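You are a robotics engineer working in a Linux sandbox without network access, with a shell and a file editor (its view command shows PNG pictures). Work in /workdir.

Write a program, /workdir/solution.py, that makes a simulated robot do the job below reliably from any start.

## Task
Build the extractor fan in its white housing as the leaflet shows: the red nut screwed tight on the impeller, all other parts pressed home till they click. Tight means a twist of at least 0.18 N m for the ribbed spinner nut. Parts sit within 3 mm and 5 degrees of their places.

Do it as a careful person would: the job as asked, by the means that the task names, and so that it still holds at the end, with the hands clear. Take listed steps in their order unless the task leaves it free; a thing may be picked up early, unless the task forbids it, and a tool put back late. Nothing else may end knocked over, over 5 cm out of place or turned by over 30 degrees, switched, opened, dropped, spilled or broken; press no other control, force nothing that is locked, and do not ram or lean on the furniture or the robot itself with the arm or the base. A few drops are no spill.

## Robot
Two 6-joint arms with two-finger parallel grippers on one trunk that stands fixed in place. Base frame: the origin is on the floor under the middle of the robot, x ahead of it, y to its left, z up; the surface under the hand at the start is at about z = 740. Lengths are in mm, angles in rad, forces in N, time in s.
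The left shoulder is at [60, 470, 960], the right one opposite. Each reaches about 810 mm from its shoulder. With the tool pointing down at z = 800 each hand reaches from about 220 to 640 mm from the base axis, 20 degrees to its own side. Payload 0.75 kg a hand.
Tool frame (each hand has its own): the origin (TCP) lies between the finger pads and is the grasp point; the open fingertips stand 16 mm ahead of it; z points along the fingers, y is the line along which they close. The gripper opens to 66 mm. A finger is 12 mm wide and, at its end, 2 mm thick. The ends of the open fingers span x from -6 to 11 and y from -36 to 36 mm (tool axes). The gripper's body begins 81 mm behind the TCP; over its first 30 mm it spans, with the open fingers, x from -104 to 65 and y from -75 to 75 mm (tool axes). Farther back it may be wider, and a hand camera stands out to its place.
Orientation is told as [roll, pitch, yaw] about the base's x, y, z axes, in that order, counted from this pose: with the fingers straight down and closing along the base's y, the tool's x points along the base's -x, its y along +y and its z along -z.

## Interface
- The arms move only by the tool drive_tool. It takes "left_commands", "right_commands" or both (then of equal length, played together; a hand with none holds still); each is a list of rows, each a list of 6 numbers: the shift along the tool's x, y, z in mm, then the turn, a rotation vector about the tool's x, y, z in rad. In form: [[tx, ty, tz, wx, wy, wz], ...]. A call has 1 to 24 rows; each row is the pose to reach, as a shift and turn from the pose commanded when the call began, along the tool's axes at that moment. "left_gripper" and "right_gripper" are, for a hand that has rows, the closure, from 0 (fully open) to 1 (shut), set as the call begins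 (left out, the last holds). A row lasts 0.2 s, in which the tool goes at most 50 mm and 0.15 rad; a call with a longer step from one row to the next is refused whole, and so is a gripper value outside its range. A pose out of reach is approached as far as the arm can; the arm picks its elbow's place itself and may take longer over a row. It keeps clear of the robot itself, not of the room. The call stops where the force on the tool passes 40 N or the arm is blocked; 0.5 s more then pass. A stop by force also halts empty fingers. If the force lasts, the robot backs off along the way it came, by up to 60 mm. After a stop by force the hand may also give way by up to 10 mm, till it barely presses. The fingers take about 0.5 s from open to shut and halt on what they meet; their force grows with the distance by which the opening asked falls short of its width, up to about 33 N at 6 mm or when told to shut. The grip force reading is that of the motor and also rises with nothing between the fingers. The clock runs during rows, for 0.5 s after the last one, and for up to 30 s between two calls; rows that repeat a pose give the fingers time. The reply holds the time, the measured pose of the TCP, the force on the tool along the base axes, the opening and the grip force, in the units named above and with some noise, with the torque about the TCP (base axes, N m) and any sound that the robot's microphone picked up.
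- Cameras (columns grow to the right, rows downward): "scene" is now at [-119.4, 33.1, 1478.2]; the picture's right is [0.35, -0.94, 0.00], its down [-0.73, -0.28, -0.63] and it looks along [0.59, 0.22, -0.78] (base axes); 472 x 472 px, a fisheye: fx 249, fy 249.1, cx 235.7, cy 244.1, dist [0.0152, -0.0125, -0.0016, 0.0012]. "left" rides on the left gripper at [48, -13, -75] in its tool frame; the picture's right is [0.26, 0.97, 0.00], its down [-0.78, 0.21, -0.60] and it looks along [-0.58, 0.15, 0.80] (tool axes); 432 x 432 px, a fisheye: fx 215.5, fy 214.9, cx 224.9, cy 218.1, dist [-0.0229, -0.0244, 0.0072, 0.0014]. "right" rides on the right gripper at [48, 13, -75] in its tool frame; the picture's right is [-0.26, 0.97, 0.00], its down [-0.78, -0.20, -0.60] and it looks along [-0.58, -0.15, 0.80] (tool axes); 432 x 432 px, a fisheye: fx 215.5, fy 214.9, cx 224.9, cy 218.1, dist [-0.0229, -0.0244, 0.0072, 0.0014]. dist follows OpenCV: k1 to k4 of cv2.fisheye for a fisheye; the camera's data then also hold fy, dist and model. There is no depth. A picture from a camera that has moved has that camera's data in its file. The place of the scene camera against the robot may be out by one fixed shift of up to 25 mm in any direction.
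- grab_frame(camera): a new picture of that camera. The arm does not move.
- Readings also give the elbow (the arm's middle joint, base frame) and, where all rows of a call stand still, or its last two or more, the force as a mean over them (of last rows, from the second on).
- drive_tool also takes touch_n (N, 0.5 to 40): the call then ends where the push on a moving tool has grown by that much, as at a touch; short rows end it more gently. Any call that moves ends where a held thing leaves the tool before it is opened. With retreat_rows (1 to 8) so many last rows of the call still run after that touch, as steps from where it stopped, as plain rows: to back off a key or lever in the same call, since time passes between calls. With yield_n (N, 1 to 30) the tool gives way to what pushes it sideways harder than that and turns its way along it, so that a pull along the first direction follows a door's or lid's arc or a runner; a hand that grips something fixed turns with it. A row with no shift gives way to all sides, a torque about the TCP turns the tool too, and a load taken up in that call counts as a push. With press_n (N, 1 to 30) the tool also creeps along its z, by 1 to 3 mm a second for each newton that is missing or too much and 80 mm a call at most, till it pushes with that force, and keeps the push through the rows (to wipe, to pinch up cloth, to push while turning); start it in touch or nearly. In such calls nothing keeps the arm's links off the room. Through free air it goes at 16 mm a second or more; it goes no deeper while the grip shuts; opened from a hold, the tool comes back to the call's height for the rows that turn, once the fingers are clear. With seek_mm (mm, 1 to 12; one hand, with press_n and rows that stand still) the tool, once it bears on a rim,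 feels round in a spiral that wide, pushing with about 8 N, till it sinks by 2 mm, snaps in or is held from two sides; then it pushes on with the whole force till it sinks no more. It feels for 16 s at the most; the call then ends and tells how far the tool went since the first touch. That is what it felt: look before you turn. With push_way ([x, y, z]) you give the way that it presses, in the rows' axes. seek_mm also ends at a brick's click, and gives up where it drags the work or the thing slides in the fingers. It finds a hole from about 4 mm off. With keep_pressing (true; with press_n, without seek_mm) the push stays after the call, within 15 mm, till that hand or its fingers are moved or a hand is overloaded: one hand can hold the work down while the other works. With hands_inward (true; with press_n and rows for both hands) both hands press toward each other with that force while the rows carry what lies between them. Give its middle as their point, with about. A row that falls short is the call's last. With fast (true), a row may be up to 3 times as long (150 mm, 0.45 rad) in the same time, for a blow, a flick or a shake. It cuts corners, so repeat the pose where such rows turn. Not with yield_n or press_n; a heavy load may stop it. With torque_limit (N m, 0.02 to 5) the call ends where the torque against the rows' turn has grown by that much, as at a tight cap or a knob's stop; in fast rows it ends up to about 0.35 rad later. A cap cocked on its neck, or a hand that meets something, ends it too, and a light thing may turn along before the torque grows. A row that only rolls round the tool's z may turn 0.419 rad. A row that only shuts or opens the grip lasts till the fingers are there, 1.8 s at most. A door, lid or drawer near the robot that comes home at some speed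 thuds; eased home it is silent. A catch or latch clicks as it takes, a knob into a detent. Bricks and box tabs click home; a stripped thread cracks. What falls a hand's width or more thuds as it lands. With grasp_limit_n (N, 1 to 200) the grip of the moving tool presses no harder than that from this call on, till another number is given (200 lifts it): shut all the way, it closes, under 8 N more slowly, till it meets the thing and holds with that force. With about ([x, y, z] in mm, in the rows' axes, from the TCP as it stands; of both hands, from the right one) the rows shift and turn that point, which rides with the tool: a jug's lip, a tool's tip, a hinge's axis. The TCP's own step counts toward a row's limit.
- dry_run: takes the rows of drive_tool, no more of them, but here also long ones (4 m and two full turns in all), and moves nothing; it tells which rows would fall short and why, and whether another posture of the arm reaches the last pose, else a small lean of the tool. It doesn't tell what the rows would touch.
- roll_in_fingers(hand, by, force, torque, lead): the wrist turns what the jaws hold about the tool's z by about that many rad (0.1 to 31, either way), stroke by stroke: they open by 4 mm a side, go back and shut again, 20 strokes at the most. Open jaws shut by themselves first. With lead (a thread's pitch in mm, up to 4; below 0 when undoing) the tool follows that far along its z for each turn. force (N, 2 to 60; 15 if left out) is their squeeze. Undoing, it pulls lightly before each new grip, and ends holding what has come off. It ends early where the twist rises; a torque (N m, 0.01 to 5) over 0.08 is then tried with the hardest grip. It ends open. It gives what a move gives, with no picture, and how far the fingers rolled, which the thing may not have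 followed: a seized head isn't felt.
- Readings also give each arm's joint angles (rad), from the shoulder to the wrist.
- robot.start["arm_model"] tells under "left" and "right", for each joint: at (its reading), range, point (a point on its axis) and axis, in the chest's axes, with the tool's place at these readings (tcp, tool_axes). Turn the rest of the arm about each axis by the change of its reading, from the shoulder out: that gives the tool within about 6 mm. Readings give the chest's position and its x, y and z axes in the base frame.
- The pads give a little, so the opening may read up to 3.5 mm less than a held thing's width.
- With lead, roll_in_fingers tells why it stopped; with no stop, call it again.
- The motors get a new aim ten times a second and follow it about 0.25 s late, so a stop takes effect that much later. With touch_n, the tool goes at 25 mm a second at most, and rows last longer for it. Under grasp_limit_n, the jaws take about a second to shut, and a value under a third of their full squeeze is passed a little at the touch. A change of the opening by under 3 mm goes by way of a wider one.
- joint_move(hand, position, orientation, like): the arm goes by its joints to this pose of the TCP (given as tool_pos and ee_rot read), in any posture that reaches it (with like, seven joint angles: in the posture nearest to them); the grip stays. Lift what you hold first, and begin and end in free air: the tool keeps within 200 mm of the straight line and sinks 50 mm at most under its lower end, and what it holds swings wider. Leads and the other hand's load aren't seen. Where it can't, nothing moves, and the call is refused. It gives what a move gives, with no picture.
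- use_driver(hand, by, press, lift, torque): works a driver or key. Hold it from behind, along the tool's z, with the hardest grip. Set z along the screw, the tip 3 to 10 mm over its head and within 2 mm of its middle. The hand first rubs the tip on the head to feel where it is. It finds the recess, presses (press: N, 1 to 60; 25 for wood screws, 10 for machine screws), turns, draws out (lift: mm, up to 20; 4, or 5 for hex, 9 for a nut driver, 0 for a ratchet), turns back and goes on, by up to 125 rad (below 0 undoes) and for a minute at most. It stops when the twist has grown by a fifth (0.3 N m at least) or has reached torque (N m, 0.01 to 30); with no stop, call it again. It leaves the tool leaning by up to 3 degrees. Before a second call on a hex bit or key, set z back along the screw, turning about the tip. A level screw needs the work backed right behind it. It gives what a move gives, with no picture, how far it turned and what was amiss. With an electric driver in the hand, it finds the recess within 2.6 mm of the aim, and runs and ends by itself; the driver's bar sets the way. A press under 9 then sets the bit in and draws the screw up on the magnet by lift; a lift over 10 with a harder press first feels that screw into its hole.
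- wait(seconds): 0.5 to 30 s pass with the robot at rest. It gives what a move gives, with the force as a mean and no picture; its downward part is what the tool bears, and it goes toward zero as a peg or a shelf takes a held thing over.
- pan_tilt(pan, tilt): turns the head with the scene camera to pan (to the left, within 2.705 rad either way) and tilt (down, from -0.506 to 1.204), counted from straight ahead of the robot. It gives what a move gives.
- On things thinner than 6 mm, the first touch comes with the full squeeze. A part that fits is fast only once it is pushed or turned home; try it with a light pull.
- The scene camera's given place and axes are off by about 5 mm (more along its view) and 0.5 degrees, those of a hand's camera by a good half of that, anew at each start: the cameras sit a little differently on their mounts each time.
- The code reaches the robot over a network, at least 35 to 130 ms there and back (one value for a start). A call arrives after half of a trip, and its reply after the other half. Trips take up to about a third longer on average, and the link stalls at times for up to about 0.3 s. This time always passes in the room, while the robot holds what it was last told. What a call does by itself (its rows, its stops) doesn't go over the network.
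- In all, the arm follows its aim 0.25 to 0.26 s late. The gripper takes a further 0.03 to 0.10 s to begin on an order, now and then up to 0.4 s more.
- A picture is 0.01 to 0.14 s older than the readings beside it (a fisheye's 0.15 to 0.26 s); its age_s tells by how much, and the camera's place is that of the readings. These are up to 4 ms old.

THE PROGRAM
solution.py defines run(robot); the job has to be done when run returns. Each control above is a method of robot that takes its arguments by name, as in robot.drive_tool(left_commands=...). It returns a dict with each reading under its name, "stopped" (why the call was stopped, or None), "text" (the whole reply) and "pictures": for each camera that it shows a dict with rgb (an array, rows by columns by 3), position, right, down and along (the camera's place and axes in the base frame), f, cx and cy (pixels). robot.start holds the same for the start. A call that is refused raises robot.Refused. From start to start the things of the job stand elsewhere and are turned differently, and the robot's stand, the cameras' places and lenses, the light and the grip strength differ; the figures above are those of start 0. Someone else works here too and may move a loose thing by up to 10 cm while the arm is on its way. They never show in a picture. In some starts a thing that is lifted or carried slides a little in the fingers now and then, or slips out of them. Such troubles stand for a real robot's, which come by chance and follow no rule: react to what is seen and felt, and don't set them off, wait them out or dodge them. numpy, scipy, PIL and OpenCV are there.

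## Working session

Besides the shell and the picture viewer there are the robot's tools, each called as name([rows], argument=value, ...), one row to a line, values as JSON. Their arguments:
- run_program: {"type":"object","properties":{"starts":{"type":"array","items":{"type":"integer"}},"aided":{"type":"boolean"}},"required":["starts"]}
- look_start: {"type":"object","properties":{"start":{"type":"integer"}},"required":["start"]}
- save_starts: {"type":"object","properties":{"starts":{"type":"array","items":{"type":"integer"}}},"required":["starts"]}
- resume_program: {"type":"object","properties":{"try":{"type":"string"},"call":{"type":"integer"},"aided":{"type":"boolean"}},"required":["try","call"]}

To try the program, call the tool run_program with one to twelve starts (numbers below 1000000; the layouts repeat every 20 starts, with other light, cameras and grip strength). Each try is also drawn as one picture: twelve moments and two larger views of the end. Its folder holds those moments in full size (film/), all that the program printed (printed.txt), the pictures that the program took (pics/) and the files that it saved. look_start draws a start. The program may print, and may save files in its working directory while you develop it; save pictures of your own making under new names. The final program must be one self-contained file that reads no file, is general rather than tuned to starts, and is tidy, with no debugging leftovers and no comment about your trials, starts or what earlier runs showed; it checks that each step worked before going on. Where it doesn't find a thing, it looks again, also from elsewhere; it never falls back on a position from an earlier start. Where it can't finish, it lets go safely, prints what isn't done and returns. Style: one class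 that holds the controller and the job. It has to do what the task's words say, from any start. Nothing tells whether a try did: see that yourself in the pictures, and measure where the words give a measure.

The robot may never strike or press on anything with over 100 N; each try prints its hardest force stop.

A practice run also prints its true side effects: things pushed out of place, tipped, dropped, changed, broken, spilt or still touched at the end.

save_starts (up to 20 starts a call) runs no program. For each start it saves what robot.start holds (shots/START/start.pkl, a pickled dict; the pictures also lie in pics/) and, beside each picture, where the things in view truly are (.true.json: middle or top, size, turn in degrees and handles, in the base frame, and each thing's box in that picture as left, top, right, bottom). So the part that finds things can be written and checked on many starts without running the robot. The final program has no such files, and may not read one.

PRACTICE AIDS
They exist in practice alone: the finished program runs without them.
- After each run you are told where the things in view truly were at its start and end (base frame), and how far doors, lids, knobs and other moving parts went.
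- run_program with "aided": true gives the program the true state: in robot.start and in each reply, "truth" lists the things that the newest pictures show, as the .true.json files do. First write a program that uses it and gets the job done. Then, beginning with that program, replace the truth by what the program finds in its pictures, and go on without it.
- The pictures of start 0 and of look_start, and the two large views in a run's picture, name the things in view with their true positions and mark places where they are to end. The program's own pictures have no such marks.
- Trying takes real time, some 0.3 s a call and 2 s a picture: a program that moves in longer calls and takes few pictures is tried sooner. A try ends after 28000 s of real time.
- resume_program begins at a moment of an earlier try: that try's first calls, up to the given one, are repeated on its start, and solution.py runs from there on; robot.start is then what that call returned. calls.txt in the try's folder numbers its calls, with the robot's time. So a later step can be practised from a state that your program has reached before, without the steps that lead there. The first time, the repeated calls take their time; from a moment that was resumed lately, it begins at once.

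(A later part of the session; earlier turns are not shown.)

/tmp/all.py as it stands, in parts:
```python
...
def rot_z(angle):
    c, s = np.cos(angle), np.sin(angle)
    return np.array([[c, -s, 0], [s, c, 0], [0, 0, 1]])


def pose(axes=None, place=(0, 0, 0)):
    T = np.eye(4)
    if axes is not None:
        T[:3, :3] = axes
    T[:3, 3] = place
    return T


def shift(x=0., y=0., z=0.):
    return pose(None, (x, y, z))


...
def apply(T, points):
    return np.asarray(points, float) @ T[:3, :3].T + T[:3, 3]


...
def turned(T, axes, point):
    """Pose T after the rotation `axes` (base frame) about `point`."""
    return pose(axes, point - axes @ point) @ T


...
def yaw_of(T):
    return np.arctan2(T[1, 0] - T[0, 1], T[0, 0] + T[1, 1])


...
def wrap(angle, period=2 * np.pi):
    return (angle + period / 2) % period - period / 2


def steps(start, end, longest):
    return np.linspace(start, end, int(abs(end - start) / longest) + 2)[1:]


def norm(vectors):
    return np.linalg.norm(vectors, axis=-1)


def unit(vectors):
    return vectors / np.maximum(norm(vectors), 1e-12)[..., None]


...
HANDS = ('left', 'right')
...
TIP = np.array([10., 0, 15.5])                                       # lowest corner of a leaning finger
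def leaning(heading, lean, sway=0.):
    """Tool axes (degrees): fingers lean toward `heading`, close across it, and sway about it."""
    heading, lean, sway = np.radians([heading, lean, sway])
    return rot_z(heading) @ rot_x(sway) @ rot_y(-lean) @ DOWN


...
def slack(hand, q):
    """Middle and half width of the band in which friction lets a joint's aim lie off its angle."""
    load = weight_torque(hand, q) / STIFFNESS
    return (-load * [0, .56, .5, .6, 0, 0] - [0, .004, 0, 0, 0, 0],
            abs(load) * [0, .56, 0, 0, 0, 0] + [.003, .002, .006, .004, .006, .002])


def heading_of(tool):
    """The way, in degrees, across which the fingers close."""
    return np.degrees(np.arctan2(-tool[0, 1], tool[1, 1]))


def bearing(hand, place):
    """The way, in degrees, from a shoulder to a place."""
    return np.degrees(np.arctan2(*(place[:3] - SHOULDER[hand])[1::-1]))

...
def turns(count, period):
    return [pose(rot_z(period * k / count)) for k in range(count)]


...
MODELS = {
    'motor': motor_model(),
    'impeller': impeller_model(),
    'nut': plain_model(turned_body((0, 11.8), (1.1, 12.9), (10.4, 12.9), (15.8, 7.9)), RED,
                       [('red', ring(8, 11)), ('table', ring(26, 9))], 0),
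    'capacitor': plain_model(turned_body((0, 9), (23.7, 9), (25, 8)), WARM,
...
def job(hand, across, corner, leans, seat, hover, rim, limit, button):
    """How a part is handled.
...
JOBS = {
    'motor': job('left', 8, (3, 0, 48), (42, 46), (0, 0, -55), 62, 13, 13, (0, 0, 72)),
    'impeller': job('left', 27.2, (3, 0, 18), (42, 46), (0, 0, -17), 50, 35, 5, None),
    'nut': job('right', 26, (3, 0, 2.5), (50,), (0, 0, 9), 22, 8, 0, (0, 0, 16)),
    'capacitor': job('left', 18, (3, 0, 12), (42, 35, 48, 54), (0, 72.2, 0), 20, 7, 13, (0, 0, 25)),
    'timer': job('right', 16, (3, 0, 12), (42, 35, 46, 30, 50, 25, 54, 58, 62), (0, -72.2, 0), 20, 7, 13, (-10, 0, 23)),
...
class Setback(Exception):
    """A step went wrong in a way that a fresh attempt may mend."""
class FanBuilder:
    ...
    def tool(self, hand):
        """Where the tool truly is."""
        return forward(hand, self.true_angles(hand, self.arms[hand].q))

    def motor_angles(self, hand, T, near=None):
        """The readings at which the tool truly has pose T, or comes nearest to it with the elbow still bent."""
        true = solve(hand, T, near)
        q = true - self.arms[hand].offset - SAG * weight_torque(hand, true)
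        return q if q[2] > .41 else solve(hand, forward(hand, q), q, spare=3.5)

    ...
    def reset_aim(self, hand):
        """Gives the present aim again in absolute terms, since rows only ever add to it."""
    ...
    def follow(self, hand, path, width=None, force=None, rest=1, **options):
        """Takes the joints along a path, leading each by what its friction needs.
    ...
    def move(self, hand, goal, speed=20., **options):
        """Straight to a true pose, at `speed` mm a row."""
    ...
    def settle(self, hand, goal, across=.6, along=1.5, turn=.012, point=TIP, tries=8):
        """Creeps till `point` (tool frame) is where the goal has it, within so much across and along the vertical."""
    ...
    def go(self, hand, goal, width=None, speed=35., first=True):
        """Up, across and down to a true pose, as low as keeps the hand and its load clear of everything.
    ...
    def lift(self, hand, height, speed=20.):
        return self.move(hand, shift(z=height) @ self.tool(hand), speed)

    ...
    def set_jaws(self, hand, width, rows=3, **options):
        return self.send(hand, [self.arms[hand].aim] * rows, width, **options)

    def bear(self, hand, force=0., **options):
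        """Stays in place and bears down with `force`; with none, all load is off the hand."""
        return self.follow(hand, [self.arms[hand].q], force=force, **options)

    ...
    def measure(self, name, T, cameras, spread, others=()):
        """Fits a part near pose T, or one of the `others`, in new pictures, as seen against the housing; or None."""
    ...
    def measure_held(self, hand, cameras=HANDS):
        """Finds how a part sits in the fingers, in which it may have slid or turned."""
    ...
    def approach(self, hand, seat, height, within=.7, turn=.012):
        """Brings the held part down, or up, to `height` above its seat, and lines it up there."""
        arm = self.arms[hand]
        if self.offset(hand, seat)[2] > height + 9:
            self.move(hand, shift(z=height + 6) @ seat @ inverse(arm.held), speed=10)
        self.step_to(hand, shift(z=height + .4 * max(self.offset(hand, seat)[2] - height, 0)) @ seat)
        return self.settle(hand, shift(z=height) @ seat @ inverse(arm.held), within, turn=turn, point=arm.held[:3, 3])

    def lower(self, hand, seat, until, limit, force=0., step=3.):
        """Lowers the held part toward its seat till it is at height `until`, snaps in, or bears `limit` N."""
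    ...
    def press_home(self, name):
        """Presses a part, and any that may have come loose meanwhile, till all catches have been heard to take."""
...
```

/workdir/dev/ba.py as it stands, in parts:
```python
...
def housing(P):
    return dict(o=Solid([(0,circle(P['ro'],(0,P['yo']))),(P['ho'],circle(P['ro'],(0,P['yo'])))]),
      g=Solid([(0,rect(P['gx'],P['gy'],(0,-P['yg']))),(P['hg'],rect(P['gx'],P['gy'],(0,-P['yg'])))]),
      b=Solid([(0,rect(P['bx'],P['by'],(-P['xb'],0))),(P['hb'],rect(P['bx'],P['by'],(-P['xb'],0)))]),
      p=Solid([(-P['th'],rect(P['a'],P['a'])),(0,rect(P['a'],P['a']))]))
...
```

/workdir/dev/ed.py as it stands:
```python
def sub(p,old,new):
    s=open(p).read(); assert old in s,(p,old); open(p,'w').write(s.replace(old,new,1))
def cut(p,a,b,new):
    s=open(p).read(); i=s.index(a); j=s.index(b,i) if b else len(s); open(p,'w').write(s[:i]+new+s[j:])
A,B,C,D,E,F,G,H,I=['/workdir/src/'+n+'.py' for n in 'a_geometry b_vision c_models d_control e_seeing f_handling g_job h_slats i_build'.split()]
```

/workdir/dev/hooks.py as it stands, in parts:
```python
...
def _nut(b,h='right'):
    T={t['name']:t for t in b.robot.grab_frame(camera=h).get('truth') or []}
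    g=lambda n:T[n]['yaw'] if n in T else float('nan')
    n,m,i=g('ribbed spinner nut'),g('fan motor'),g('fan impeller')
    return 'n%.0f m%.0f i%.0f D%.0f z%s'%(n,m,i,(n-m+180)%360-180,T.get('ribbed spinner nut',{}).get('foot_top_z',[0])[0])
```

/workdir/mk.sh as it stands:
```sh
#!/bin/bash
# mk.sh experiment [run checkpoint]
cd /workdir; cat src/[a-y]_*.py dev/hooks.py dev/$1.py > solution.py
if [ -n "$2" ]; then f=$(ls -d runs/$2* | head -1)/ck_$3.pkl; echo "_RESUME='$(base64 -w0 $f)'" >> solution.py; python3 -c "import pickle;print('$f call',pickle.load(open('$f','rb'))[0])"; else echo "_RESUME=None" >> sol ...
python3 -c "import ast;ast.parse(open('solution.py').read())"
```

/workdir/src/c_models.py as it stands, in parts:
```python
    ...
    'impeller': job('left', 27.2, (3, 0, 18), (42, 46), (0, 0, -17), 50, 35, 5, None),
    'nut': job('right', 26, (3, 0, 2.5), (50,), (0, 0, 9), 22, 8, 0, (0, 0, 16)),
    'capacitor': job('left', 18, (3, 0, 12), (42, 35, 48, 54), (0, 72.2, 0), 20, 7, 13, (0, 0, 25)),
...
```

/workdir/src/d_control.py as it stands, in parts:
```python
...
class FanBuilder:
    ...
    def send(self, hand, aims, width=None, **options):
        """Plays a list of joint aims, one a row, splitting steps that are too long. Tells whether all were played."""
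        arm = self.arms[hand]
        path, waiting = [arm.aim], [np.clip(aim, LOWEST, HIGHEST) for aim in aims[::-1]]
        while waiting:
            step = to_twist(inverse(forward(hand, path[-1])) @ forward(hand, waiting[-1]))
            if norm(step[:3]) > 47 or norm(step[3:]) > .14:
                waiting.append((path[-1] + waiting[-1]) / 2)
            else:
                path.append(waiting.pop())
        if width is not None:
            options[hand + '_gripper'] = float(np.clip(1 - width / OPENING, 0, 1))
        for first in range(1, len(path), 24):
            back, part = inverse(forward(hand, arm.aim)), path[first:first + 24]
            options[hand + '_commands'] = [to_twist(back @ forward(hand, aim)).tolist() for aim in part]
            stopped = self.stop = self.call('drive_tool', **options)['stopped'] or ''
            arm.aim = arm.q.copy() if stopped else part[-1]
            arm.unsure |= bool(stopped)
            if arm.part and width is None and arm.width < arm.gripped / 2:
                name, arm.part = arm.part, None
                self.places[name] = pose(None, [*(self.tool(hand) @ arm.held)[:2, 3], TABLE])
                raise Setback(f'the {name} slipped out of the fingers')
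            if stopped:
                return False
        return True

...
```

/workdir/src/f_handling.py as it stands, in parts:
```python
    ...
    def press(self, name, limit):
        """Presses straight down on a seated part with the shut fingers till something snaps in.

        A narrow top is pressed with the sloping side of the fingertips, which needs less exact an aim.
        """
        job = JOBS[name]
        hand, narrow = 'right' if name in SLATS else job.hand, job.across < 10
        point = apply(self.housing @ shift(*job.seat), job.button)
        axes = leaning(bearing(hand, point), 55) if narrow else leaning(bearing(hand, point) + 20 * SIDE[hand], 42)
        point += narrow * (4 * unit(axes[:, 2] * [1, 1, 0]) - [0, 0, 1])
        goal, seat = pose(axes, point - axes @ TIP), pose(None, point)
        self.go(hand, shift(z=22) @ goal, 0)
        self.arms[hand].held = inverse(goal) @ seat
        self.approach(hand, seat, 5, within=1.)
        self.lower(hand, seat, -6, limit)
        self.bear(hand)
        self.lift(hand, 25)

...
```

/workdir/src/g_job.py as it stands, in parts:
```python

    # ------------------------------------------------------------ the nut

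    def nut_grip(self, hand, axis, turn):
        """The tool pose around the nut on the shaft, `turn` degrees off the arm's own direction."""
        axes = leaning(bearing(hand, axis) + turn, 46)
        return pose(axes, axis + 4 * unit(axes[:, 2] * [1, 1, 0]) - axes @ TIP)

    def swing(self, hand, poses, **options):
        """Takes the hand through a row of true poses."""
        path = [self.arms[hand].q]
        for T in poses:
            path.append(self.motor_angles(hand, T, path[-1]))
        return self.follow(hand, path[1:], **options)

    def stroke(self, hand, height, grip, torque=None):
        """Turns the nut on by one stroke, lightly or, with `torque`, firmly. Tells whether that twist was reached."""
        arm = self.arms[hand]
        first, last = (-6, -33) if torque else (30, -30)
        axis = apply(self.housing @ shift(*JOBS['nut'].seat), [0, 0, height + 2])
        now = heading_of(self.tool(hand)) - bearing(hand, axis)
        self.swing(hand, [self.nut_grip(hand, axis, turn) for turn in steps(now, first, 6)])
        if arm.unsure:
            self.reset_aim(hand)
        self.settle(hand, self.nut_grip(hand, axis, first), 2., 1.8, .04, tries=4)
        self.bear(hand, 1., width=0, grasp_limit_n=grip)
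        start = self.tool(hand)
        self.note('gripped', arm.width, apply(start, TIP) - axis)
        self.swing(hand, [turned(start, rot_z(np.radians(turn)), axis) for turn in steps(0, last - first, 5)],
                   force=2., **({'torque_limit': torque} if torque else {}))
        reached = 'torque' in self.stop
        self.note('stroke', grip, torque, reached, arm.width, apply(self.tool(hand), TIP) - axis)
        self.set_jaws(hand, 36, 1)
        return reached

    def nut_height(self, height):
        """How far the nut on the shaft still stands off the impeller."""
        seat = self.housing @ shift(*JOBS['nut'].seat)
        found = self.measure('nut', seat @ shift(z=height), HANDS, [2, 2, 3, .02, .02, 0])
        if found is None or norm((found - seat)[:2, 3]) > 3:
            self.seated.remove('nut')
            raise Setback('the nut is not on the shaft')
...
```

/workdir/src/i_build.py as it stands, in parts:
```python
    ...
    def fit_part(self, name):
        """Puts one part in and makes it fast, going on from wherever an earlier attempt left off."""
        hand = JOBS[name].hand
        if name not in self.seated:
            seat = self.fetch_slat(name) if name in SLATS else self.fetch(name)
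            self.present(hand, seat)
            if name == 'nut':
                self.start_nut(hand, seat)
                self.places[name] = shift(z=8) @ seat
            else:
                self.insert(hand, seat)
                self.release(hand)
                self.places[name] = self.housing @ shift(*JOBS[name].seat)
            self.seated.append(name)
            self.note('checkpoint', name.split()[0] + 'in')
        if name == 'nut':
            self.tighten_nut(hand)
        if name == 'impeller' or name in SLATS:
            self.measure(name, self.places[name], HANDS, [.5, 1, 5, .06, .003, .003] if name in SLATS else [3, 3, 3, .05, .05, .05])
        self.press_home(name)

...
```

View /workdir/v/a.png

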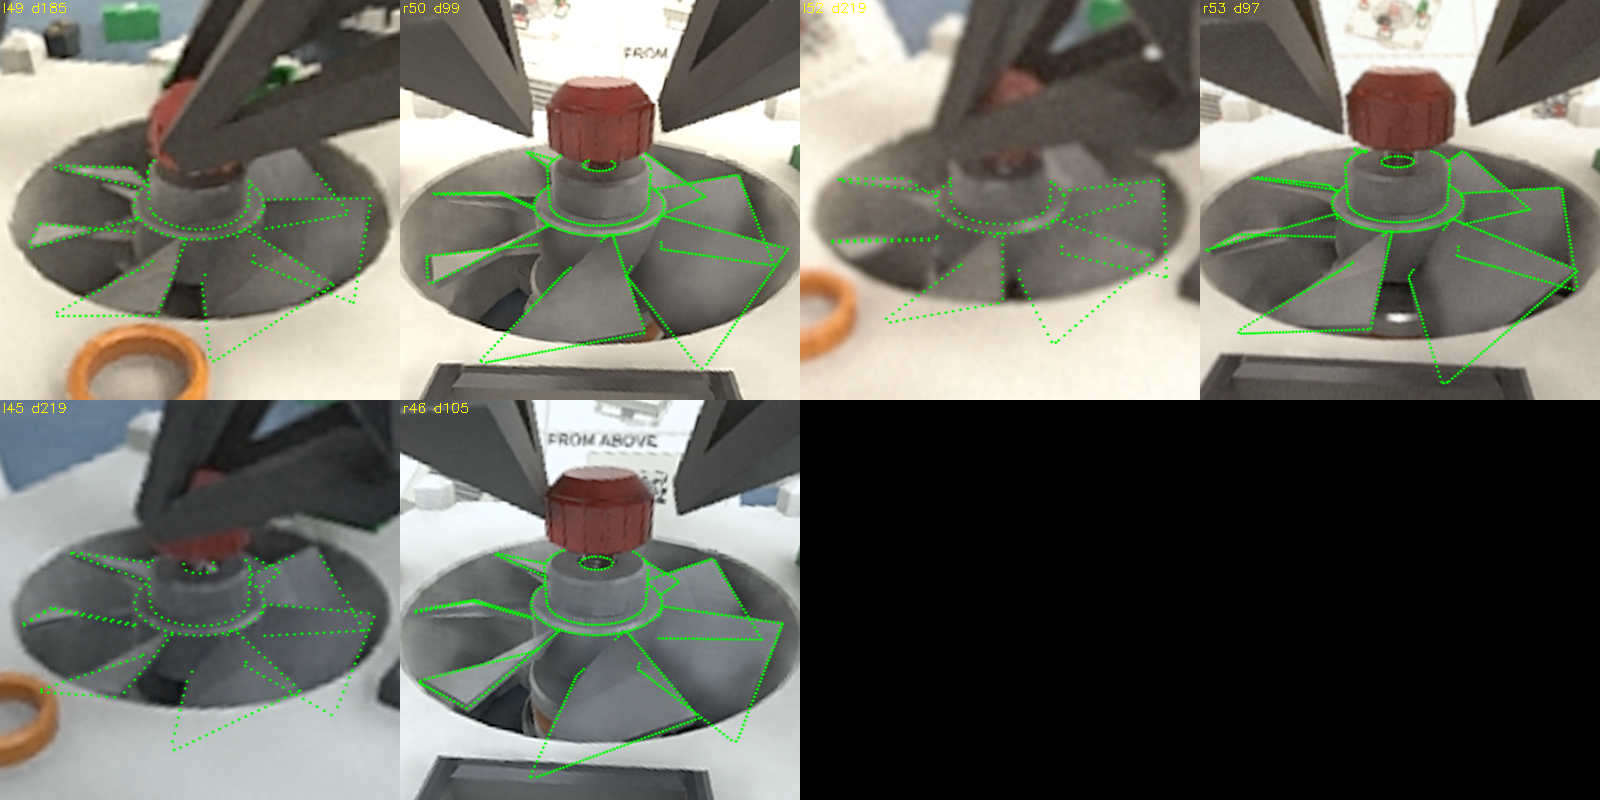

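```bash
cd /workdir/dev && cat > x.py <<'EOF'
from ed import *
open(G,'w').write('''
    # ------------------------------------------------------------ the nut

    def nut_grip(self, hand, turn):
        """The tool pose around the nut on the shaft, `turn` degrees off the arm's own direction."""
        axis = apply(self.places['nut'], [0, 0, 2])
        axes = leaning(bearing(hand, axis) + turn, 46)
        return pose(axes, axis + 4 * unit(axes[:, 2] * [1, 1, 0]) - axes @ TIP)

    def nut_turn(self, hand):
        """By how many degrees the hand is turned off the arm's own direction to the nut."""
        return heading_of(self.tool(hand)) - bearing(hand, self.housing[:3, 3])

    def swing(self, hand, poses, **options):
        """Takes the hand through a row of true poses."""
        path = [self.arms[hand].q]
        for T in poses:
            path.append(self.motor_angles(hand, T, path[-1]))
        return self.follow(hand, path[1:], **options)

    def surround_nut(self, hand, turn):
        """Brings the open jaws to both sides of the nut on the shaft. Tells whether they are there."""
        goal = self.nut_grip(hand, turn)
        if norm(apply(self.tool(hand), TIP) - apply(goal, TIP)) > 14 or self.arms[hand].width < 30:
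            self.go(hand, shift(z=25) @ goal, 38)
            self.move(hand, goal, 8)
        else:
            self.swing(hand, [self.nut_grip(hand, angle) for angle in steps(self.nut_turn(hand), turn, 6)])
        return self.settle(hand, goal, 2., 2., .04, tries=5)

    def turn_nut(self, hand, firm):
        """Grips the nut, turns it on as far as the arm reaches and lets go. Tells whether it was held throughout.

        The hand bears down meanwhile, for a slight pull to the side is enough to unseat the motor.
        """
        arm = self.arms[hand]
        self.bear(hand, 1., width=0, grasp_limit_n=7.5)
        if firm or not self.catches:
            self.bear(hand, 4.)
            self.set_jaws(hand, 0, 2, grasp_limit_n=200 if firm else 15)
        for force in (7., 11., 15.):
            if not self.catches:
                self.bear(hand, force)
        start, axis = self.tool(hand), self.housing[:3, 3]
        self.note('gripped', arm.width, apply(start, TIP) - self.places['nut'][:3, 3])
        if arm.width > 21:
            arc = [turned(start, rot_z(np.radians(angle)), axis) for angle in steps(0, -31 - self.nut_turn(hand), 5)]
            self.swing(hand, arc, width=0, **(dict(force=4., torque_limit=.4) if firm else
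                                              dict(force=2., grasp_limit_n=7.5)))
        held = arm.width > 21
        self.note('stroke', firm, arm.width, apply(self.tool(hand), TIP) - self.places['nut'][:3, 3], self.catches)
        self.set_jaws(hand, 38, 1)
        if arm.unsure:
            self.reset_aim(hand)
        return held

    def stroke(self, hand, firm=False):
        return self.surround_nut(hand, -3 if firm else 30) and self.turn_nut(hand, firm)

    def start_nut(self, hand, seat):
        """Stands the held nut on the shaft, with a grip so light that it finds its own way, and starts the thread."""
        self.set_jaws(hand, 0, 3, grasp_limit_n=1.5)
        self.measure_held(hand)
        self.approach(hand, seat, 13, .5)
        for _ in range(2):
            self.lower(hand, seat, 6.5, 0, step=1.5)
        self.arms[hand].part, self.places['nut'] = None, shift(z=7.5) @ seat
        self.turn_nut(hand, firm=False)

    def nut_height(self, hand):
        """Measures how far the nut on the shaft still stands off the impeller."""
        seat, last = self.housing @ shift(*JOBS['nut'].seat), self.places['nut']
        for cameras in ([hand], HANDS):
            found = self.measure('nut', last, cameras, [1.5, 1.5, 3, .02, .02, 0], [shift(z=-3) @ last])
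            if found is not None and norm((found - seat)[:2, 3]) < 3.5:
                self.places['nut'] = shift(z=max((found - seat)[2, 3], 0)) @ seat
                return (found - seat)[2, 3]
            self.lift(hand, 20)
        self.seated.remove('nut')
        raise Setback('the nut is not on the shaft')

    def impeller_turn(self, hand):
        """By how many degrees the impeller has turned clockwise since it was last measured."""
        last, period = self.places['impeller'], MODELS['impeller'].period
        found = self.measure('impeller', last, [hand], [1, 1, 1, .01, .01, .3], [last @ T for T in turns(6, period)[1:]])
        if found is None:
            return 0.
        self.places['impeller'] = pose(rot_z(yaw_of(found)), last[:3, 3])
        return np.degrees(wrap(yaw_of(last) - yaw_of(found) - .25, period) + .25)

    def drag_impeller(self, hand, degrees, strokes, firm):
        """Turns the nut on till it has taken the impeller along by so much. Tells whether it has."""
        self.impeller_turn(hand)
        for _ in range(strokes):
            held = self.stroke(hand, firm)
            degrees -= self.impeller_turn(hand) * (held and self.catches > 0)
            self.note('drag', firm, degrees, _nut(self))
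            if degrees < 0 or self.cracked:
                return not self.cracked
        return False

    def tighten_nut(self, hand):
        """Runs the nut down the shaft with light strokes, then pulls it tight with firm ones.

        It is tight when it goes on taking the impeller round with it: the clamped motor then slips in its catch,
        which takes well over the twist that is asked for.
        """
        if self.setbacks:
            self.surround_nut(hand, 0)
        before, height = np.inf, self.nut_height(hand)
        while height > 1.3:
            if height > before - .15:
                raise Setback('the nut does not run down the shaft')
            strokes = int(np.clip((height - .7) / .17, 4, 10))
            for _ in range(strokes):
                self.stroke(hand)
                self.places['nut'] = shift(z=-.16) @ self.places['nut']
            before, height = height, self.nut_height(hand)
        self.note('checkpoint', 'nutdown')
        self.places['nut'] = self.housing @ shift(*JOBS['nut'].seat)
        self.drag_impeller(hand, 15, int(max(height, 0) / .17) + 5, firm=False)
        tight = self.drag_impeller(hand, 80, 18, firm=True) and self.nut_height(hand) < 1.3
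        self.lift(hand, 35)
        if not tight:
            raise Setback('the nut is not tight')
''')
sub(C,"job('right', 26, (3, 0, 2.5), (50,)","job('right', 26, (4, 0, 2.5), (46, 50)")
sub(D,"arm.aim = arm.q.copy() if stopped else part[-1]","arm.aim = arm.q + slack(hand, arm.q)[0] if stopped else part[-1]")
sub(I,"                self.places[name] = shift(z=8) @ seat\n","")
EOF
python3 x.py; cat > e15.py <<'EOF'
def experiment(b):
    b.places['nut']=b.housing@shift(0,0,16.5)
    b.tighten_nut('right'); b.press_home('nut'); b.note('nut',_nut(b))
EOF
cd ..; ./mk.sh e15 037_start14 nutin
```

```text
runs/037_start14/ck_nutin.pkl call 217
```

resume_program(try="037_start14", call=217, aided=true)

```text
start 14: the program ran to its end; ended at 1110 s after 563 calls; force stops 0; side effects: none; picture: runs/040_start14/film.png
truly, at the start (base frame, mm): fan impeller middle [662.0, 171.0, 753.0], turned -69.0 degrees; fan motor middle [475.0, 190.0, 776.0], turned -115.0 degrees; ribbed spinner nut middle [461.0, -402.0, 748.0], turned -112.0 degrees; capacitor middle [539.0, -419.0, 752.0], turned -112.0 degrees; timer module middle [744.0, -390.0, 752.0], turned -56.0 degrees; switch module middle [655.0, -404.0, 752.0], turned -104.0 degrees; fan cover middle [513.0, -213.0, 761.0], turned -109.0 degrees; grille slat middle [547.0, 389.0, 760.0], turned -87.0 degrees; grille slat middle [575.0, 390.0, 760.0], turned -87.0 degrees; grille slat middle [603.0, 392.0, 760.0], turned -87.0 degrees; grille slat middle [631.0, 393.0, 760.0], turned -87.0 degrees; grille slat middle [659.0, 394.0, 760.0], turned -87.0 degrees
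truly, at the end (base frame, mm): fan impeller middle [580.0, 1.0, 801.0], turned -61.0 degrees; fan motor middle [580.0, 0.0, 786.0], turned -70.0 degrees; ribbed spinner nut middle [580.0, 0.0, 822.0], turned -94.0 degrees; timer module middle [744.0, -390.0, 752.0], turned -56.0 degrees; fan cover middle [513.0, -213.0, 761.0], turned -109.0 degrees; grille slat middle [547.0, 389.0, 760.0], turned -87.0 degrees; grille slat middle [575.0, 390.0, 760.0], turned -87.0 degrees; grille slat middle [603.0, 392.0, 760.0], turned -87.0 degrees; grille slat middle [631.0, 393.0, 760.0], turned -87.0 degrees; grille slat middle [659.0, 394.0, 760.0], turned -87.0 degrees; leaflet middle [849.0, 119.0, 873.0], turned -93.0 degrees; slat stand middle [603.0, 392.0, 748.0], turned -87.0 degrees
```

```bash
cd /workdir; grep -v -E "picture|align|truth" runs/040*/log.txt | tr -s ' ' | sed 's/\[ /[/g' | awk '/settled/{s=" set"$5; next} /gripped/{g=" g"$4" "$5" "$6" "$7; next} /stroke/{print $0 g s; next} {print}' | cut -c1-130
```

```text
266.7 c219 measure nut 0.56 32 [0.16 -0.2 0.2 -0.03 -0. -0. ] T[0.2 -0.2 16.7 -0. -0. -0. ] [17, 21]
 c223 !! heard: pop
273.7 c223 stroke False 23.50 [5.28 -3.26 4.39] 0 g24.90 [0.99 3.62 4.55] set1
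286.9 c232 stroke False 24.10 [-1.89 -4.84 -11.03] 0 g24.60 [-3.08 -1.94 -3.87] set0
287.9 c233 go left 22.52 5.49 T[400. 330. 980. 29.5 167.5 -2.6]
293.5 c236 go right 17.26 8.23 T[585.8 -5. 866.5 -81.1 112.7 34.4]
312.1 c248 stroke False 23.50 [-2.35 1.19 -5.65] 0 g23.20 [-3.51 -0.89 -1.3 set1
325.4 c257 stroke False 24.60 [-2.69 1.46 -5.07] 0 g24.60 [-3.98 -0.59 -1.25] set0
339.0 c266 stroke False 23.50 [-3.09 0.68 -4.61] 0 g23.50 [-4.81 -2.45 -3.71] set0
352.3 c275 stroke False 23.50 [-0.84 1.44 -4.52] 0 g24.10 [-4.59 -0.24 -4.02] set0
366.2 c284 stroke False 23.20 [-0.35 0.85 -4.97] 0 g24.10 [-3.41 -0.54 -5.58] set0
379.8 c293 stroke False 23.50 [-2.01 0.92 -4.6 ] 0 g24.10 [-4.52 -1.06 -4. set0
393.5 c302 stroke False 23.50 [-1.05 2.1 -4.52] 0 g24.60 [-5.26 -0.93 -4.04] set0
406.9 c311 stroke False 24.90 [-3.86 0.9 -4.61] 0 g24.60 [-4.51 -2.7 -4.02] set0
408.9 c314 measure nut 0.61 33 [0.21 -0.04 1.07 -0.05 0.17 0. ] T[0.2 -0. 16.2 -0.1 0.2 0. ] [20, 18]
408.9 c314 go right 17.09 8.17 T[585.8 -5. 866.3 -81.1 112.7 34.4]
426.3 c325 stroke False 23.50 [-3.02 1.37 -5.03] 0 g23.50 [-5.06 -2.7 -3.43] set0
439.8 c334 stroke False 23.50 [-3.56 0.43 -4.85] 0 g23.20 [-4.31 -2.6 -4.07] set0
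453.6 c343 stroke False 23.50 [-1.4 0.13 -3.85] 0 g24.60 [-4.18 -0.43 -1.44] set0
467.6 c352 stroke False 23.50 [-3.52 1.35 -4.35] 0 g23.80 [-4.12 -1.12 -1.43] set0
481.6 c361 stroke False 24.60 [-3.01 0. -6.38] 0 g24.90 [-2.57 -0.66 0.99] set0
495.0 c370 stroke False 23.80 [-5.41 0.8 -13.65] 0 g23.80 [-4.48 -3.32 -8.35] set0
495.8 c371 go right 14.34 5.44 T[585.8 -5. 865.4 -81.1 112.7 34.4]
514.3 c382 stroke False 23.50 [-2.57 0.75 -4.06] 0 g23.20 [-4.54 -1.53 -3.71] set0
527.7 c391 stroke False 23.50 [-3.24 0.9 -4.02] 0 g23.50 [-3.41 -1.96 -1.98] set0
541.9 c400 stroke False 23.50 [-2.78 1.56 -4.93] 0 g24.40 [-4.27 -1.19 -3.76] set0
555.0 c409 stroke False 23.50 [-5.78 0.66 -7.03] 0 g24.40 [-4.41 -3.27 -3.91] set0
557.0 c412 measure nut 0.67 36 [0.21 -0.2 0.89 0.13 -0.13 0. ] T[0.2 -0.2 15.5 0.1 -0.1 0. ] [15, 24]
570.5 c420 stroke False 23.50 [-0.78 0.74 -4.79] 0 g23.80 [-3.13 -1.47 -4.99] set0
583.9 c429 stroke False 23.50 [-1.83 0.41 -4.73] 0 g24.60 [-2.55 0.49 -0.8 set0
597.6 c438 stroke False 23.50 [-2.97 0.91 -4.2 ] 0 g24.90 [-4.48 -0.98 -1.07] set0
611.3 c447 stroke False 23.50 [-2.8 -0.51 -4.13] 0 g24.60 [-3.58 -2. -2.51] set0
624.8 c456 stroke False 24.90 [-4.45 0.89 -3.59] 0 g24.90 [-4.55 -3.11 -3.38] set0
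638.1 c465 stroke False 23.50 [-3.21 -0.05 -4.33] 0 g23.50 [-2.77 -2.75 -4.71] set0
651.6 c474 stroke False 23.80 [-3.41 1.09 -3.32] 0 g24.10 [-5.27 -2.33 -2.85] set0
665.4 c483 stroke False 23.50 [-4.05 0.26 -3.31] 0 g24.40 [-4.8 -2.95 -2.72] set0
679.3 c492 stroke False 23.50 [-1.76 0.48 -3.53] 0 g23.80 [-3.4 -0.63 -1.02] set0
692.6 c501 stroke False 23.50 [-0.1 1.42 -4.84] 0 g24.40 [-3.22 0.73 -4.24] set0
694.6 c504 measure nut 0.57 32 [0.24 -0.22 0.83 0.02 0.05 -0. ] T[0.2 -0.2 14.7 0. 0. -0. ] [18, 15]
707.7 c512 stroke False 24.40 [-3.88 1.19 -6.73] 0 g24.90 [-4.1 -1.53 -4.54] set0
721.4 c521 stroke False 24.90 [-5.45 0.91 -3.71] 0 g24.90 [-4.28 -2.04 0.93] set0
735.4 c530 stroke False 23.50 [-4.61 0.64 -3.24] 0 g23.50 [-4.67 -3.42 -2.43] set0
748.9 c539 stroke False 23.50 [-3.47 -0.01 -3.47] 0 g23.50 [-4.57 -3.57 -3.46] set0
762.9 c548 stroke False 23.50 [-6.66 -0.48 -5.6 ] 0 g23.50 [-4.75 -6.4 -5.11] set0
776.3 c557 stroke False 23.50 [-3.23 0.47 -3.33] 0 g23.50 [-4.69 -2.41 -3.29] set0
 c561 !! heard: snap
786.9 c563 stroke False 24.90 [1.99 0.68 0.26] 1 g24.60 [0.63 2.59 0.57] set0
795.1 c567 stroke False 25.20 [3.05 0.77 0.71] 1 g25.80 [0.96 3.54 1.25] set0
803.3 c571 stroke False 23.20 [4.07 0.89 3.6 ] 1 g26.40 [1.1 4.11 3.73] set0
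811.7 c575 stroke False 23.50 [2.49 0.56 1.67] 1 g24.90 [1.4 3.34 2.1 set0
813.7 c578 measure nut 0.72 42 [-0.17 -0.15 -0.82 0.06 -0.01 0. ] T[-0.2 -0.2 12.3 0.1 -0. 0. ] [30, 27]
821.2 c581 stroke False 23.50 [2.01 0.48 0.73] 1 g26.40 [0.94 3.41 1.17] set0
829.4 c585 stroke False 23.50 [2.39 0.55 -0.93] 1 g26.70 [0.3 2.93 -0.3 set0
838.0 c589 stroke False 23.50 [2.6 0.87 0.63] 1 g24.60 [1.16 3.54 1.68] set0
846.2 c593 stroke False 23.20 [2.8 0.69 1.49] 1 g25.50 [1.08 3.57 2.24] set0
854.6 c597 stroke False 23.50 [3.06 0.68 -0.04] 1 g25.20 [1.32 3.17 1.6 set0
862.9 c601 stroke False 23.50 [3.91 0.9 1.14] 1 g25.50 [1.19 4.09 1.86] set0
871.7 c605 stroke False 23.50 [3.02 0.89 1.46] 1 g24.60 [1.33 3.31 2.11] set0
879.9 c609 stroke False 23.50 [3.24 0.79 0.67] 1 g26.40 [1.61 3.71 1.69] set0
888.3 c613 stroke False 23.50 [1.8 0.41 1.2 ] 1 g24.90 [1.08 2.78 1.94] set0
896.7 c617 stroke False 23.50 [1.45 0.56 -0.34] 1 g25.20 [0.95 2.36 0.79] set0
898.7 c620 measure nut 0.63 36 [0.07 0.02 -0.03 -0.04 0.13 -0. ] T[0.1 0. 10.6 -0. 0.1 -0. ] [22, 19]
906.2 c623 stroke False 23.50 [2.65 0.45 1.15] 1 g25.20 [1.17 3.37 1.5 set0
914.5 c627 stroke False 23.50 [3.1 0.78 1.5 ] 1 g25.50 [1.53 3.88 2.06] set0
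923.0 c631 stroke False 23.50 [2.22 0.64 1.07] 1 g24.90 [1.07 2.75 2.3 set0
931.2 c635 stroke False 23.50 [2.18 0.6 1.14] 1 g26.40 [1.53 3.1 1.78] set0
939.6 c639 stroke False 23.50 [1.54 0.3 0.3 ] 1 g24.90 [0.98 2.64 0.62] set0
941.6 c642 measure nut 0.62 25 [0.11 0.03 0.07 -0.01 0.02 -0. ] T[0.1 0. 9.9 -0. 0. -0. ] [15, 16]
942.8 c643 checkpoint nutdown
943.8 c645 measure impeller 0.43 153 [-0.13 0.29 -0.99 0.36 -0.23 10.44] T[-0.1 0.3 -18. 0.4 -0.2 10.5] [26, 65, 20, 27, 24, 14]
951.6 c648 stroke False 23.50 [4.24 1.08 0.89] 1 g26.40 [1.16 4.28 2.03] set0
953.6 c651 measure impeller 0.41 157 [0.13 0.23 -1.2 -0.23 0.38 0.34] T[0.1 0.2 -18.2 -0.3 0.4 10.8] [64, 36, 21, 26, 10, 25]
953.6 c652 drag False 15.35 n-10 m27 i146 D-37 z815.0
961.5 c655 stroke False 23.50 [3.33 0.99 0.41] 1 g26.70 [0.62 3.26 0.82] set0
963.5 c658 measure impeller 0.42 154 [0.1 0.18 -0.84 0.34 -0.36 2.6 ] T[0.1 0.2 -17.8 0.4 -0.3 13.5] [64, 64, 31, 16, 10, 22]
963.5 c659 drag False 17.96 n-57 m27 i148 D-84 z815.0
971.6 c662 stroke False 23.50 [3.39 0.76 1.01] 1 g25.20 [1.41 4.23 1.54] set0
973.6 c665 measure impeller 0.42 163 [0.42 0.18 -1.14 0.2 -0.23 -0.4 ] T[0.4 0.3 -18.1 0.2 -0.2 13.1] [68, 32, 23, 16, 9, 40]
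973.6 c666 drag False 17.56 n-101 m27 i148 D-128 z815.0
981.7 c669 stroke False 23.50 [2.12 0.42 0.91] 1 g25.20 [1.22 2.97 1.32] set0
983.7 c672 measure impeller 0.44 162 [0.4 0.21 -0.94 0.2 -0.17 3.54] T[0.3 0.3 -17.9 0.2 -0.2 16.6] [70, 73, 33, 27, 15, 13]
983.7 c673 drag False 21.12 n-145 m27 i151 D-172 z815.0
991.7 c676 stroke False 23.80 [0.11 0.31 -3.52] 1 g25.20 [0.23 0.88 -3.4 set0
993.7 c679 measure impeller 0.37 128 [0.11 0.64 -0.71 0.11 0.14 31.75] T[-0.1 0.6 -17.7 0.1 0.2 48.5] [16, 15, 12, 34, 47, 30]
993.7 c680 drag False 1.61 n170 m27 i81 D143 z815.0
1001.9 c683 stroke False 23.50 [2.61 0.8 1.19] 1 g25.20 [1.17 3.41 2.24] set0
1003.9 c686 measure impeller 0.47 178 [0.56 -0.16 -0.91 0.19 -0.06 -1.26] T[0.5 0.3 -17.9 0.2 0. 47.3] [83, 32, 24, 9, 16, 26]
1003.9 c687 drag False 0.35 n125 m27 i80 D98 z814.0
1011.9 c690 stroke False 23.50 [3.09 0.9 1.49] 1 g24.90 [1.34 4.1 2.14] set0
1013.9 c693 measure impeller 0.47 180 [0.43 0.12 -0.77 0.34 0.26 -0.2 ] T[0.2 0.4 -17.8 0.2 0.4 47.1] [85, 26, 18, 8, 13, 47]
1013.9 c694 drag False 0.14 n80 m27 i80 D53 z814.0
1021.8 c697 stroke False 24.10 [-1.26 -0.21 -5.81] 1 g25.50 [-0.18 0.05 -4.92] set0
1023.8 c700 measure impeller 0.30 101 [0.58 0.91 -0.3 0.31 -0.1 8.71] T[-0.3 1. -17.3 0.3 0. 55.8] [22, 30, 20, 25, 11, 12]
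1023.8 c701 drag False 8.90 n38 m26 i37 D12 z814.0
1031.6 c704 stroke False 24.90 [2.99 0.8 4.52] 1 g26.10 [1.23 3.9 4.33] set0
1033.6 c707 measure impeller 0.45 168 [0.69 0.24 -0.72 0.46 0.03 42.17] T[0.2 0.7 -17.7 0.4 0.3 98.2] [31, 21, 11, 14, 41, 75]
1033.6 c708 drag False -0.14 n12 m18 i28 D-6 z814.0
1035.2 c710 measure impeller 0.48 180 [0.66 -0.32 -0.7 0.39 -0.14 0.04] T[0.2 0.7 -17.7 0.4 0.2 98.2] [86, 31, 22, 11, 13, 28]
1043.1 c715 stroke True 22.90 [1.68 0.34 3.81] 1 g22.90 [1.55 1.1 3.73] set0
1045.1 c718 measure impeller 0.47 173 [0.24 -1.4 -1.12 -0.21 0.06 36.82] T[1.3 0.4 -18.1 -0.2 -0.1 135.3] [33, 14, 11, 24, 81, 57]
1045.1 c719 drag True 65.59 n-10 m4 i13 D-14 z814.0
1053.7 c724 stroke True 24.10 [0.43 0.23 1.99] 1 g24.40 [1.26 1.07 2.5 set0
1055.7 c727 measure impeller 0.48 160 [0.34 -0.4 -0.7 -0.03 -0.15 39.27] T[0. 0.5 -17.7 0.2 -0.1 174.7] [23, 23, 16, 13, 76, 61]
1055.7 c728 drag True 53.63 n-23 m-9 i1 D-14 z814.0
 c733 !! stopped in row 7 (right hand): the torque grew by the amount asked; the commanded pose is now the measured one
1064.9 c733 stroke True 23.20 [3.03 1.01 2.75] 1 g23.20 [1.98 1.83 2.7 set0
1067.6 c737 measure impeller 0.46 176 [-0.79 0.1 -1.05 -0.16 0.3 33.55] T[0.8 -0.2 -18. 0.4 0.2 -151.5] [19, 11, 15, 41, 81, 42]
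1067.6 c738 drag True 35.92 n-49 m-25 i-17 D-24 z814.0
1075.8 c743 stroke True 23.20 [2.83 0.72 1.88] 1 g24.40 [2.42 1.83 2.32] set0
1077.8 c746 measure impeller 0.36 129 [-0.08 -0.26 -0.73 0.33 0.39 -2.26] T[-0.1 0.3 -17.7 0.6 -0.3 -153.8] [46, 20, 16, 6, 15, 54
1077.8 c747 drag True 33.65 n-52 m-28 i-20 D-24 z814.0
1085.2 c752 stroke True 23.80 [1.83 0.31 1.57] 1 g24.40 [2.21 1.8 1.71] set0
1087.5 c755 measure impeller 0.33 114 [0.66 -0.13 -0.61 -0.58 -0.2 36.99] T[-0.6 -0.2 -17.6 -0.4 0.6 -116.6] [20, 14, 15, 25, 29, 
1087.5 c756 drag True 19.40 n-67 m-43 i-34 D-24 z814.0
 c761 !! stopped in row 5 (right hand): the torque grew by the amount asked; the commanded pose is now the measured one
1094.9 c761 stroke True 23.20 [4.63 2.4 1.65] 1 g23.20 [2.94 2.53 1.82] set0
1097.6 c765 measure impeller 0.44 172 [-0.15 0.66 -1.17 -0.26 -0.45 36.85] T[0.7 -0.2 -18.2 -0.6 -0. -79.6] [33, 26, 14, 14, 75, 6
1097.6 c766 drag True 5.02 n-80 m-55 i-47 D-25 z814.0
 c771 !! stopped in row 6 (right hand): the torque grew by the amount asked; the commanded pose is now the measured one
1104.4 c771 stroke True 23.20 [2.91 0.91 1.91] 1 g22.90 [2.54 1.83 2.51] set0
1107.2 c775 measure impeller 0.49 192 [0.46 0.01 -0.88 0.45 0.34 37.62] T[0.1 -0.5 -17.9 0.6 -0. -41.8] [19, 19, 14, 14, 80, 94]
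1107.2 c776 drag True -8.59 n-94 m-70 i-61 D-24 z814.0
1108.8 c778 measure nut 0.56 20 [-0.22 -0.07 -0.24 -0.03 0.03 0. ] T[-0.2 -0.1 8.8 -0. 0. 0. ] [11, 13]
1110.1 c780 nut n-94 m-70 i-61 D-24 z814.0
```

```bash
cd /workdir/dev && cat > x.py <<'EOF'
from ed import *
cut(G,"    def turn_nut","    def start_nut",'''    def turn_nut(self, hand, firm):
        """Grips the nut, turns it on as far as the arm reaches and lets go. Tells whether it was held throughout.

        The hand bears down meanwhile, for a slight pull to the side is enough to unseat the motor.
        """
        arm = self.arms[hand]
        self.bear(hand, 1., width=0, grasp_limit_n=7.5)
        held = abs((self.tool(hand) - self.nut_grip(hand, 0)) @ np.r_[TIP, 1])[2] < 3.2
        if held and firm:
            self.bear(hand, 4.)
            self.set_jaws(hand, 0, 2, grasp_limit_n=200)
        start, axis = self.tool(hand), self.housing[:3, 3]
        self.note('gripped', arm.width, apply(start, TIP) - self.places['nut'][:3, 3])
        if held:
            arc = [turned(start, rot_z(np.radians(angle)), axis) for angle in steps(0, -32 - self.nut_turn(hand), 5.5)]
            self.swing(hand, arc, **(dict(force=4., torque_limit=.4) if firm else dict(force=2.)))
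        held = held and arm.width > 21
        self.note('stroke', firm, held, arm.width, apply(self.tool(hand), TIP) - self.places['nut'][:3, 3], self.catches)
        self.set_jaws(hand, 35, 1)
        if arm.unsure:
            self.reset_aim(hand)
        return held

    def stroke(self, hand, firm=False):
        """One stroke, after pressing the motor home again if need be. Tells whether it acted on a fast motor."""
        self.press_home('nut')
        return self.surround_nut(hand, -3 if firm else 32) and self.turn_nut(hand, firm) and self.catches > 0

''')
sub(G,"self.go(hand, shift(z=25) @ goal, 38)","self.go(hand, shift(z=25) @ goal, 40)")
sub(G,"steps(self.nut_turn(hand), turn, 6)","steps(self.nut_turn(hand), turn, 8.5)")
sub(G,"""            held = self.stroke(hand, firm)
            degrees -= self.impeller_turn(hand) * (held and self.catches > 0)
""","""            acted = self.stroke(hand, firm)
            degrees -= self.impeller_turn(hand) * acted
""")
sub(F,"""        point = apply(self.housing @ shift(*job.seat), job.button)
""","""        point = apply(self.places[name], job.button)
""")
EOF
python3 x.py; cat > e15.py <<'EOF'
def experiment(b):
    h='right'; b.places['nut']=b.housing@shift(0,0,16.5)
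    b.turn_nut(h,False); b.note('nut',_nut(b))
    for k in range(6): b.stroke(h); b.note('nut',_nut(b)); b.places['nut']=shift(z=-.2)@b.places['nut']
    b.nut_height(h)
EOF
cd ..; ./mk.sh e15 037_start14 nutin
```

```text
runs/037_start14/ck_nutin.pkl call 217
```

resume_program(try="037_start14", call=217, aided=true)

```text
start 14: the program ran to its end; ended at 317 s after 47 calls; force stops 1, the hardest at 40 N; side effects: none; picture: runs/041_start14/film.png
truly, at the start (base frame, mm): fan impeller middle [662.0, 171.0, 753.0], turned -69.0 degrees; fan motor middle [475.0, 190.0, 776.0], turned -115.0 degrees; ribbed spinner nut middle [461.0, -402.0, 748.0], turned -112.0 degrees; capacitor middle [539.0, -419.0, 752.0], turned -112.0 degrees; timer module middle [744.0, -390.0, 752.0], turned -56.0 degrees; switch module middle [655.0, -404.0, 752.0], turned -104.0 degrees; fan cover middle [513.0, -213.0, 761.0], turned -109.0 degrees; grille slat middle [547.0, 389.0, 760.0], turned -87.0 degrees; grille slat middle [575.0, 390.0, 760.0], turned -87.0 degrees; grille slat middle [603.0, 392.0, 760.0], turned -87.0 degrees; grille slat middle [631.0, 393.0, 760.0], turned -87.0 degrees; grille slat middle [659.0, 394.0, 760.0], turned -87.0 degrees
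truly, at the end (base frame, mm): fan impeller middle [579.0, 2.0, 802.0], turned -88.0 degrees; fan motor middle [580.0, 0.0, 787.0], turned -105.0 degrees; ribbed spinner nut middle [580.0, 0.0, 830.0], turned -148.0 degrees; timer module middle [744.0, -390.0, 752.0], turned -56.0 degrees; fan cover middle [513.0, -213.0, 761.0], turned -109.0 degrees; grille slat middle [547.0, 389.0, 760.0], turned -87.0 degrees; grille slat middle [575.0, 390.0, 760.0], turned -87.0 degrees; grille slat middle [603.0, 392.0, 760.0], turned -87.0 degrees; grille slat middle [631.0, 393.0, 760.0], turned -87.0 degrees; grille slat middle [659.0, 394.0, 760.0], turned -87.0 degrees; leaflet middle [849.0, 119.0, 873.0], turned -93.0 degrees; slat stand middle [603.0, 392.0, 748.0], turned -87.0 degrees
 1406, in press_home
    raise Setback(f'the {name} did not click home')
<run_path>.Setback: the nut did not click home
```

```bash
cd /workdir; grep -v -E "picture|align|truth" runs/041*/log.txt | tr -s ' ' | sed 's/\[ /[/g' | cut -c1-130
```

```text
266.6 c218 gripped 23.50 [0.99 1.38 -5.06]
266.6 c218 stroke False False 23.50 [0.99 1.38 -5.06] 1
267.5 c220 nut n-102 m-102 i-85 D0 z822.0
270.1 c222 settled right 1 [0.25 -0.69 0.44 0.18 -0.29 -0.03]
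271.1 c223 gripped 25.20 [1.12 3.5 2.25]
 c224 !! heard: pop
274.3 c224 stroke False True 23.50 [4.45 -3.43 2.66] 0
275.2 c226 nut n-147 m-105 i-88 D-42 z822.0
275.2 c226 go left 22.26 19.49 T[400. 330. 980. 29.5 167.5 -2.6]
281.0 c229 go right 16.34 0.00 T[583.1 -5.9 877.7 -25.8 136. 9.9]
287.1 c234 settled right 1 [-0.37 -0.04 0.05 -0. 0.15 -0.06]
288.1 c235 lower 0.00 [-0.38 0.15 1.75 -0.01 0.03 0.09] 0.00
289.0 c236 lower 0 [-0.01 0.82 1.17 0.24 -0.19 0.3 ] 0.00
290.0 c237 lower 2.50 [0.49 0.3 0.26 0.24 -0.19 -0.04] 0.00
290.9 c238 lower 2.50 [0.46 0.28 0.13 -0.19 -0.08 -0.09] 0.00
291.9 c239 lower 5.00 [-0.75 -0.92 0.41 -0.2 0.22 -0.36] 0.00
292.8 c240 lower 7.50 [-0.73 -1.09 0.21 -0.48 0.12 0. ] 0.00
293.8 c241 lower 10.00 [-0.74 -1.15 0.12 -0.32 0.17 -0.13] 0.00
294.7 c242 lower 12.50 [-0.65 -1.25 0.1 -0.28 0.19 -0.49] 0.00
295.7 c243 lower 15.62 [-1.05 -1.77 0.29 -0.72 0.17 -0.24] 0.00
296.6 c244 lower 19.53 [-1.31 -2.69 0.37 -0.77 0.34 -0.52] 0.00
297.6 c245 lower 20.00 [-1.81 -2.9 0.06 -1.18 0.33 -0.4 ] 0.00
300.0 c247 go right 21.46 0.00 T[583.1 -5.9 877.7 -25.8 136. 9.9]
304.2 c251 settled right 1 [0.16 0.01 0.06 0.21 0.04 -0.19]
305.1 c252 lower 0.00 [0.33 -1.26 1.52 -0.29 -0.05 -0.28] 0.00
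306.1 c253 lower 0 [0.67 0.26 1.06 0.09 -0.12 0.19] 0.00
307.0 c254 lower 2.50 [0.43 -0.37 0.14 0.01 -0.02 -0.19] 0.00
308.0 c255 lower 2.50 [0.44 -0.38 0.13 -0.03 -0.03 -0.23] 0.00
308.9 c256 lower 5.00 [0.36 -0.45 -0.06 -0.31 -0.13 0.19] 0.00
309.9 c257 lower 7.50 [0.35 -0.54 -0.07 -0.27 -0.11 0.11] 0.00
310.8 c258 lower 10.00 [-0. -1.48 0. -0.37 0.05 -0.43] 0.00
311.8 c259 lower 12.50 [-0.09 -1.84 -0.1 -0.57 -0.02 -0.34] 0.00
312.7 c260 lower 15.62 [-0.39 -1.84 0. -0.57 -0.02 -0.22] 0.00
313.7 c261 lower 19.53 [-0.42 -2.17 0.1 -0.69 0.06 -0.18] 0.00
 c262 !! stopped in row 2 (right hand): the force on the tool passed its limit at 40 N (the readings are from after the stop); the
314.7 c262 lower 24.41 [-1.07 -3.34 0.97 -0.9 0.18 -0.56] 0.00
run:1690 experiment:1701 stroke:1463 press_home:1406 Error Setback('the nut did not click home')
```

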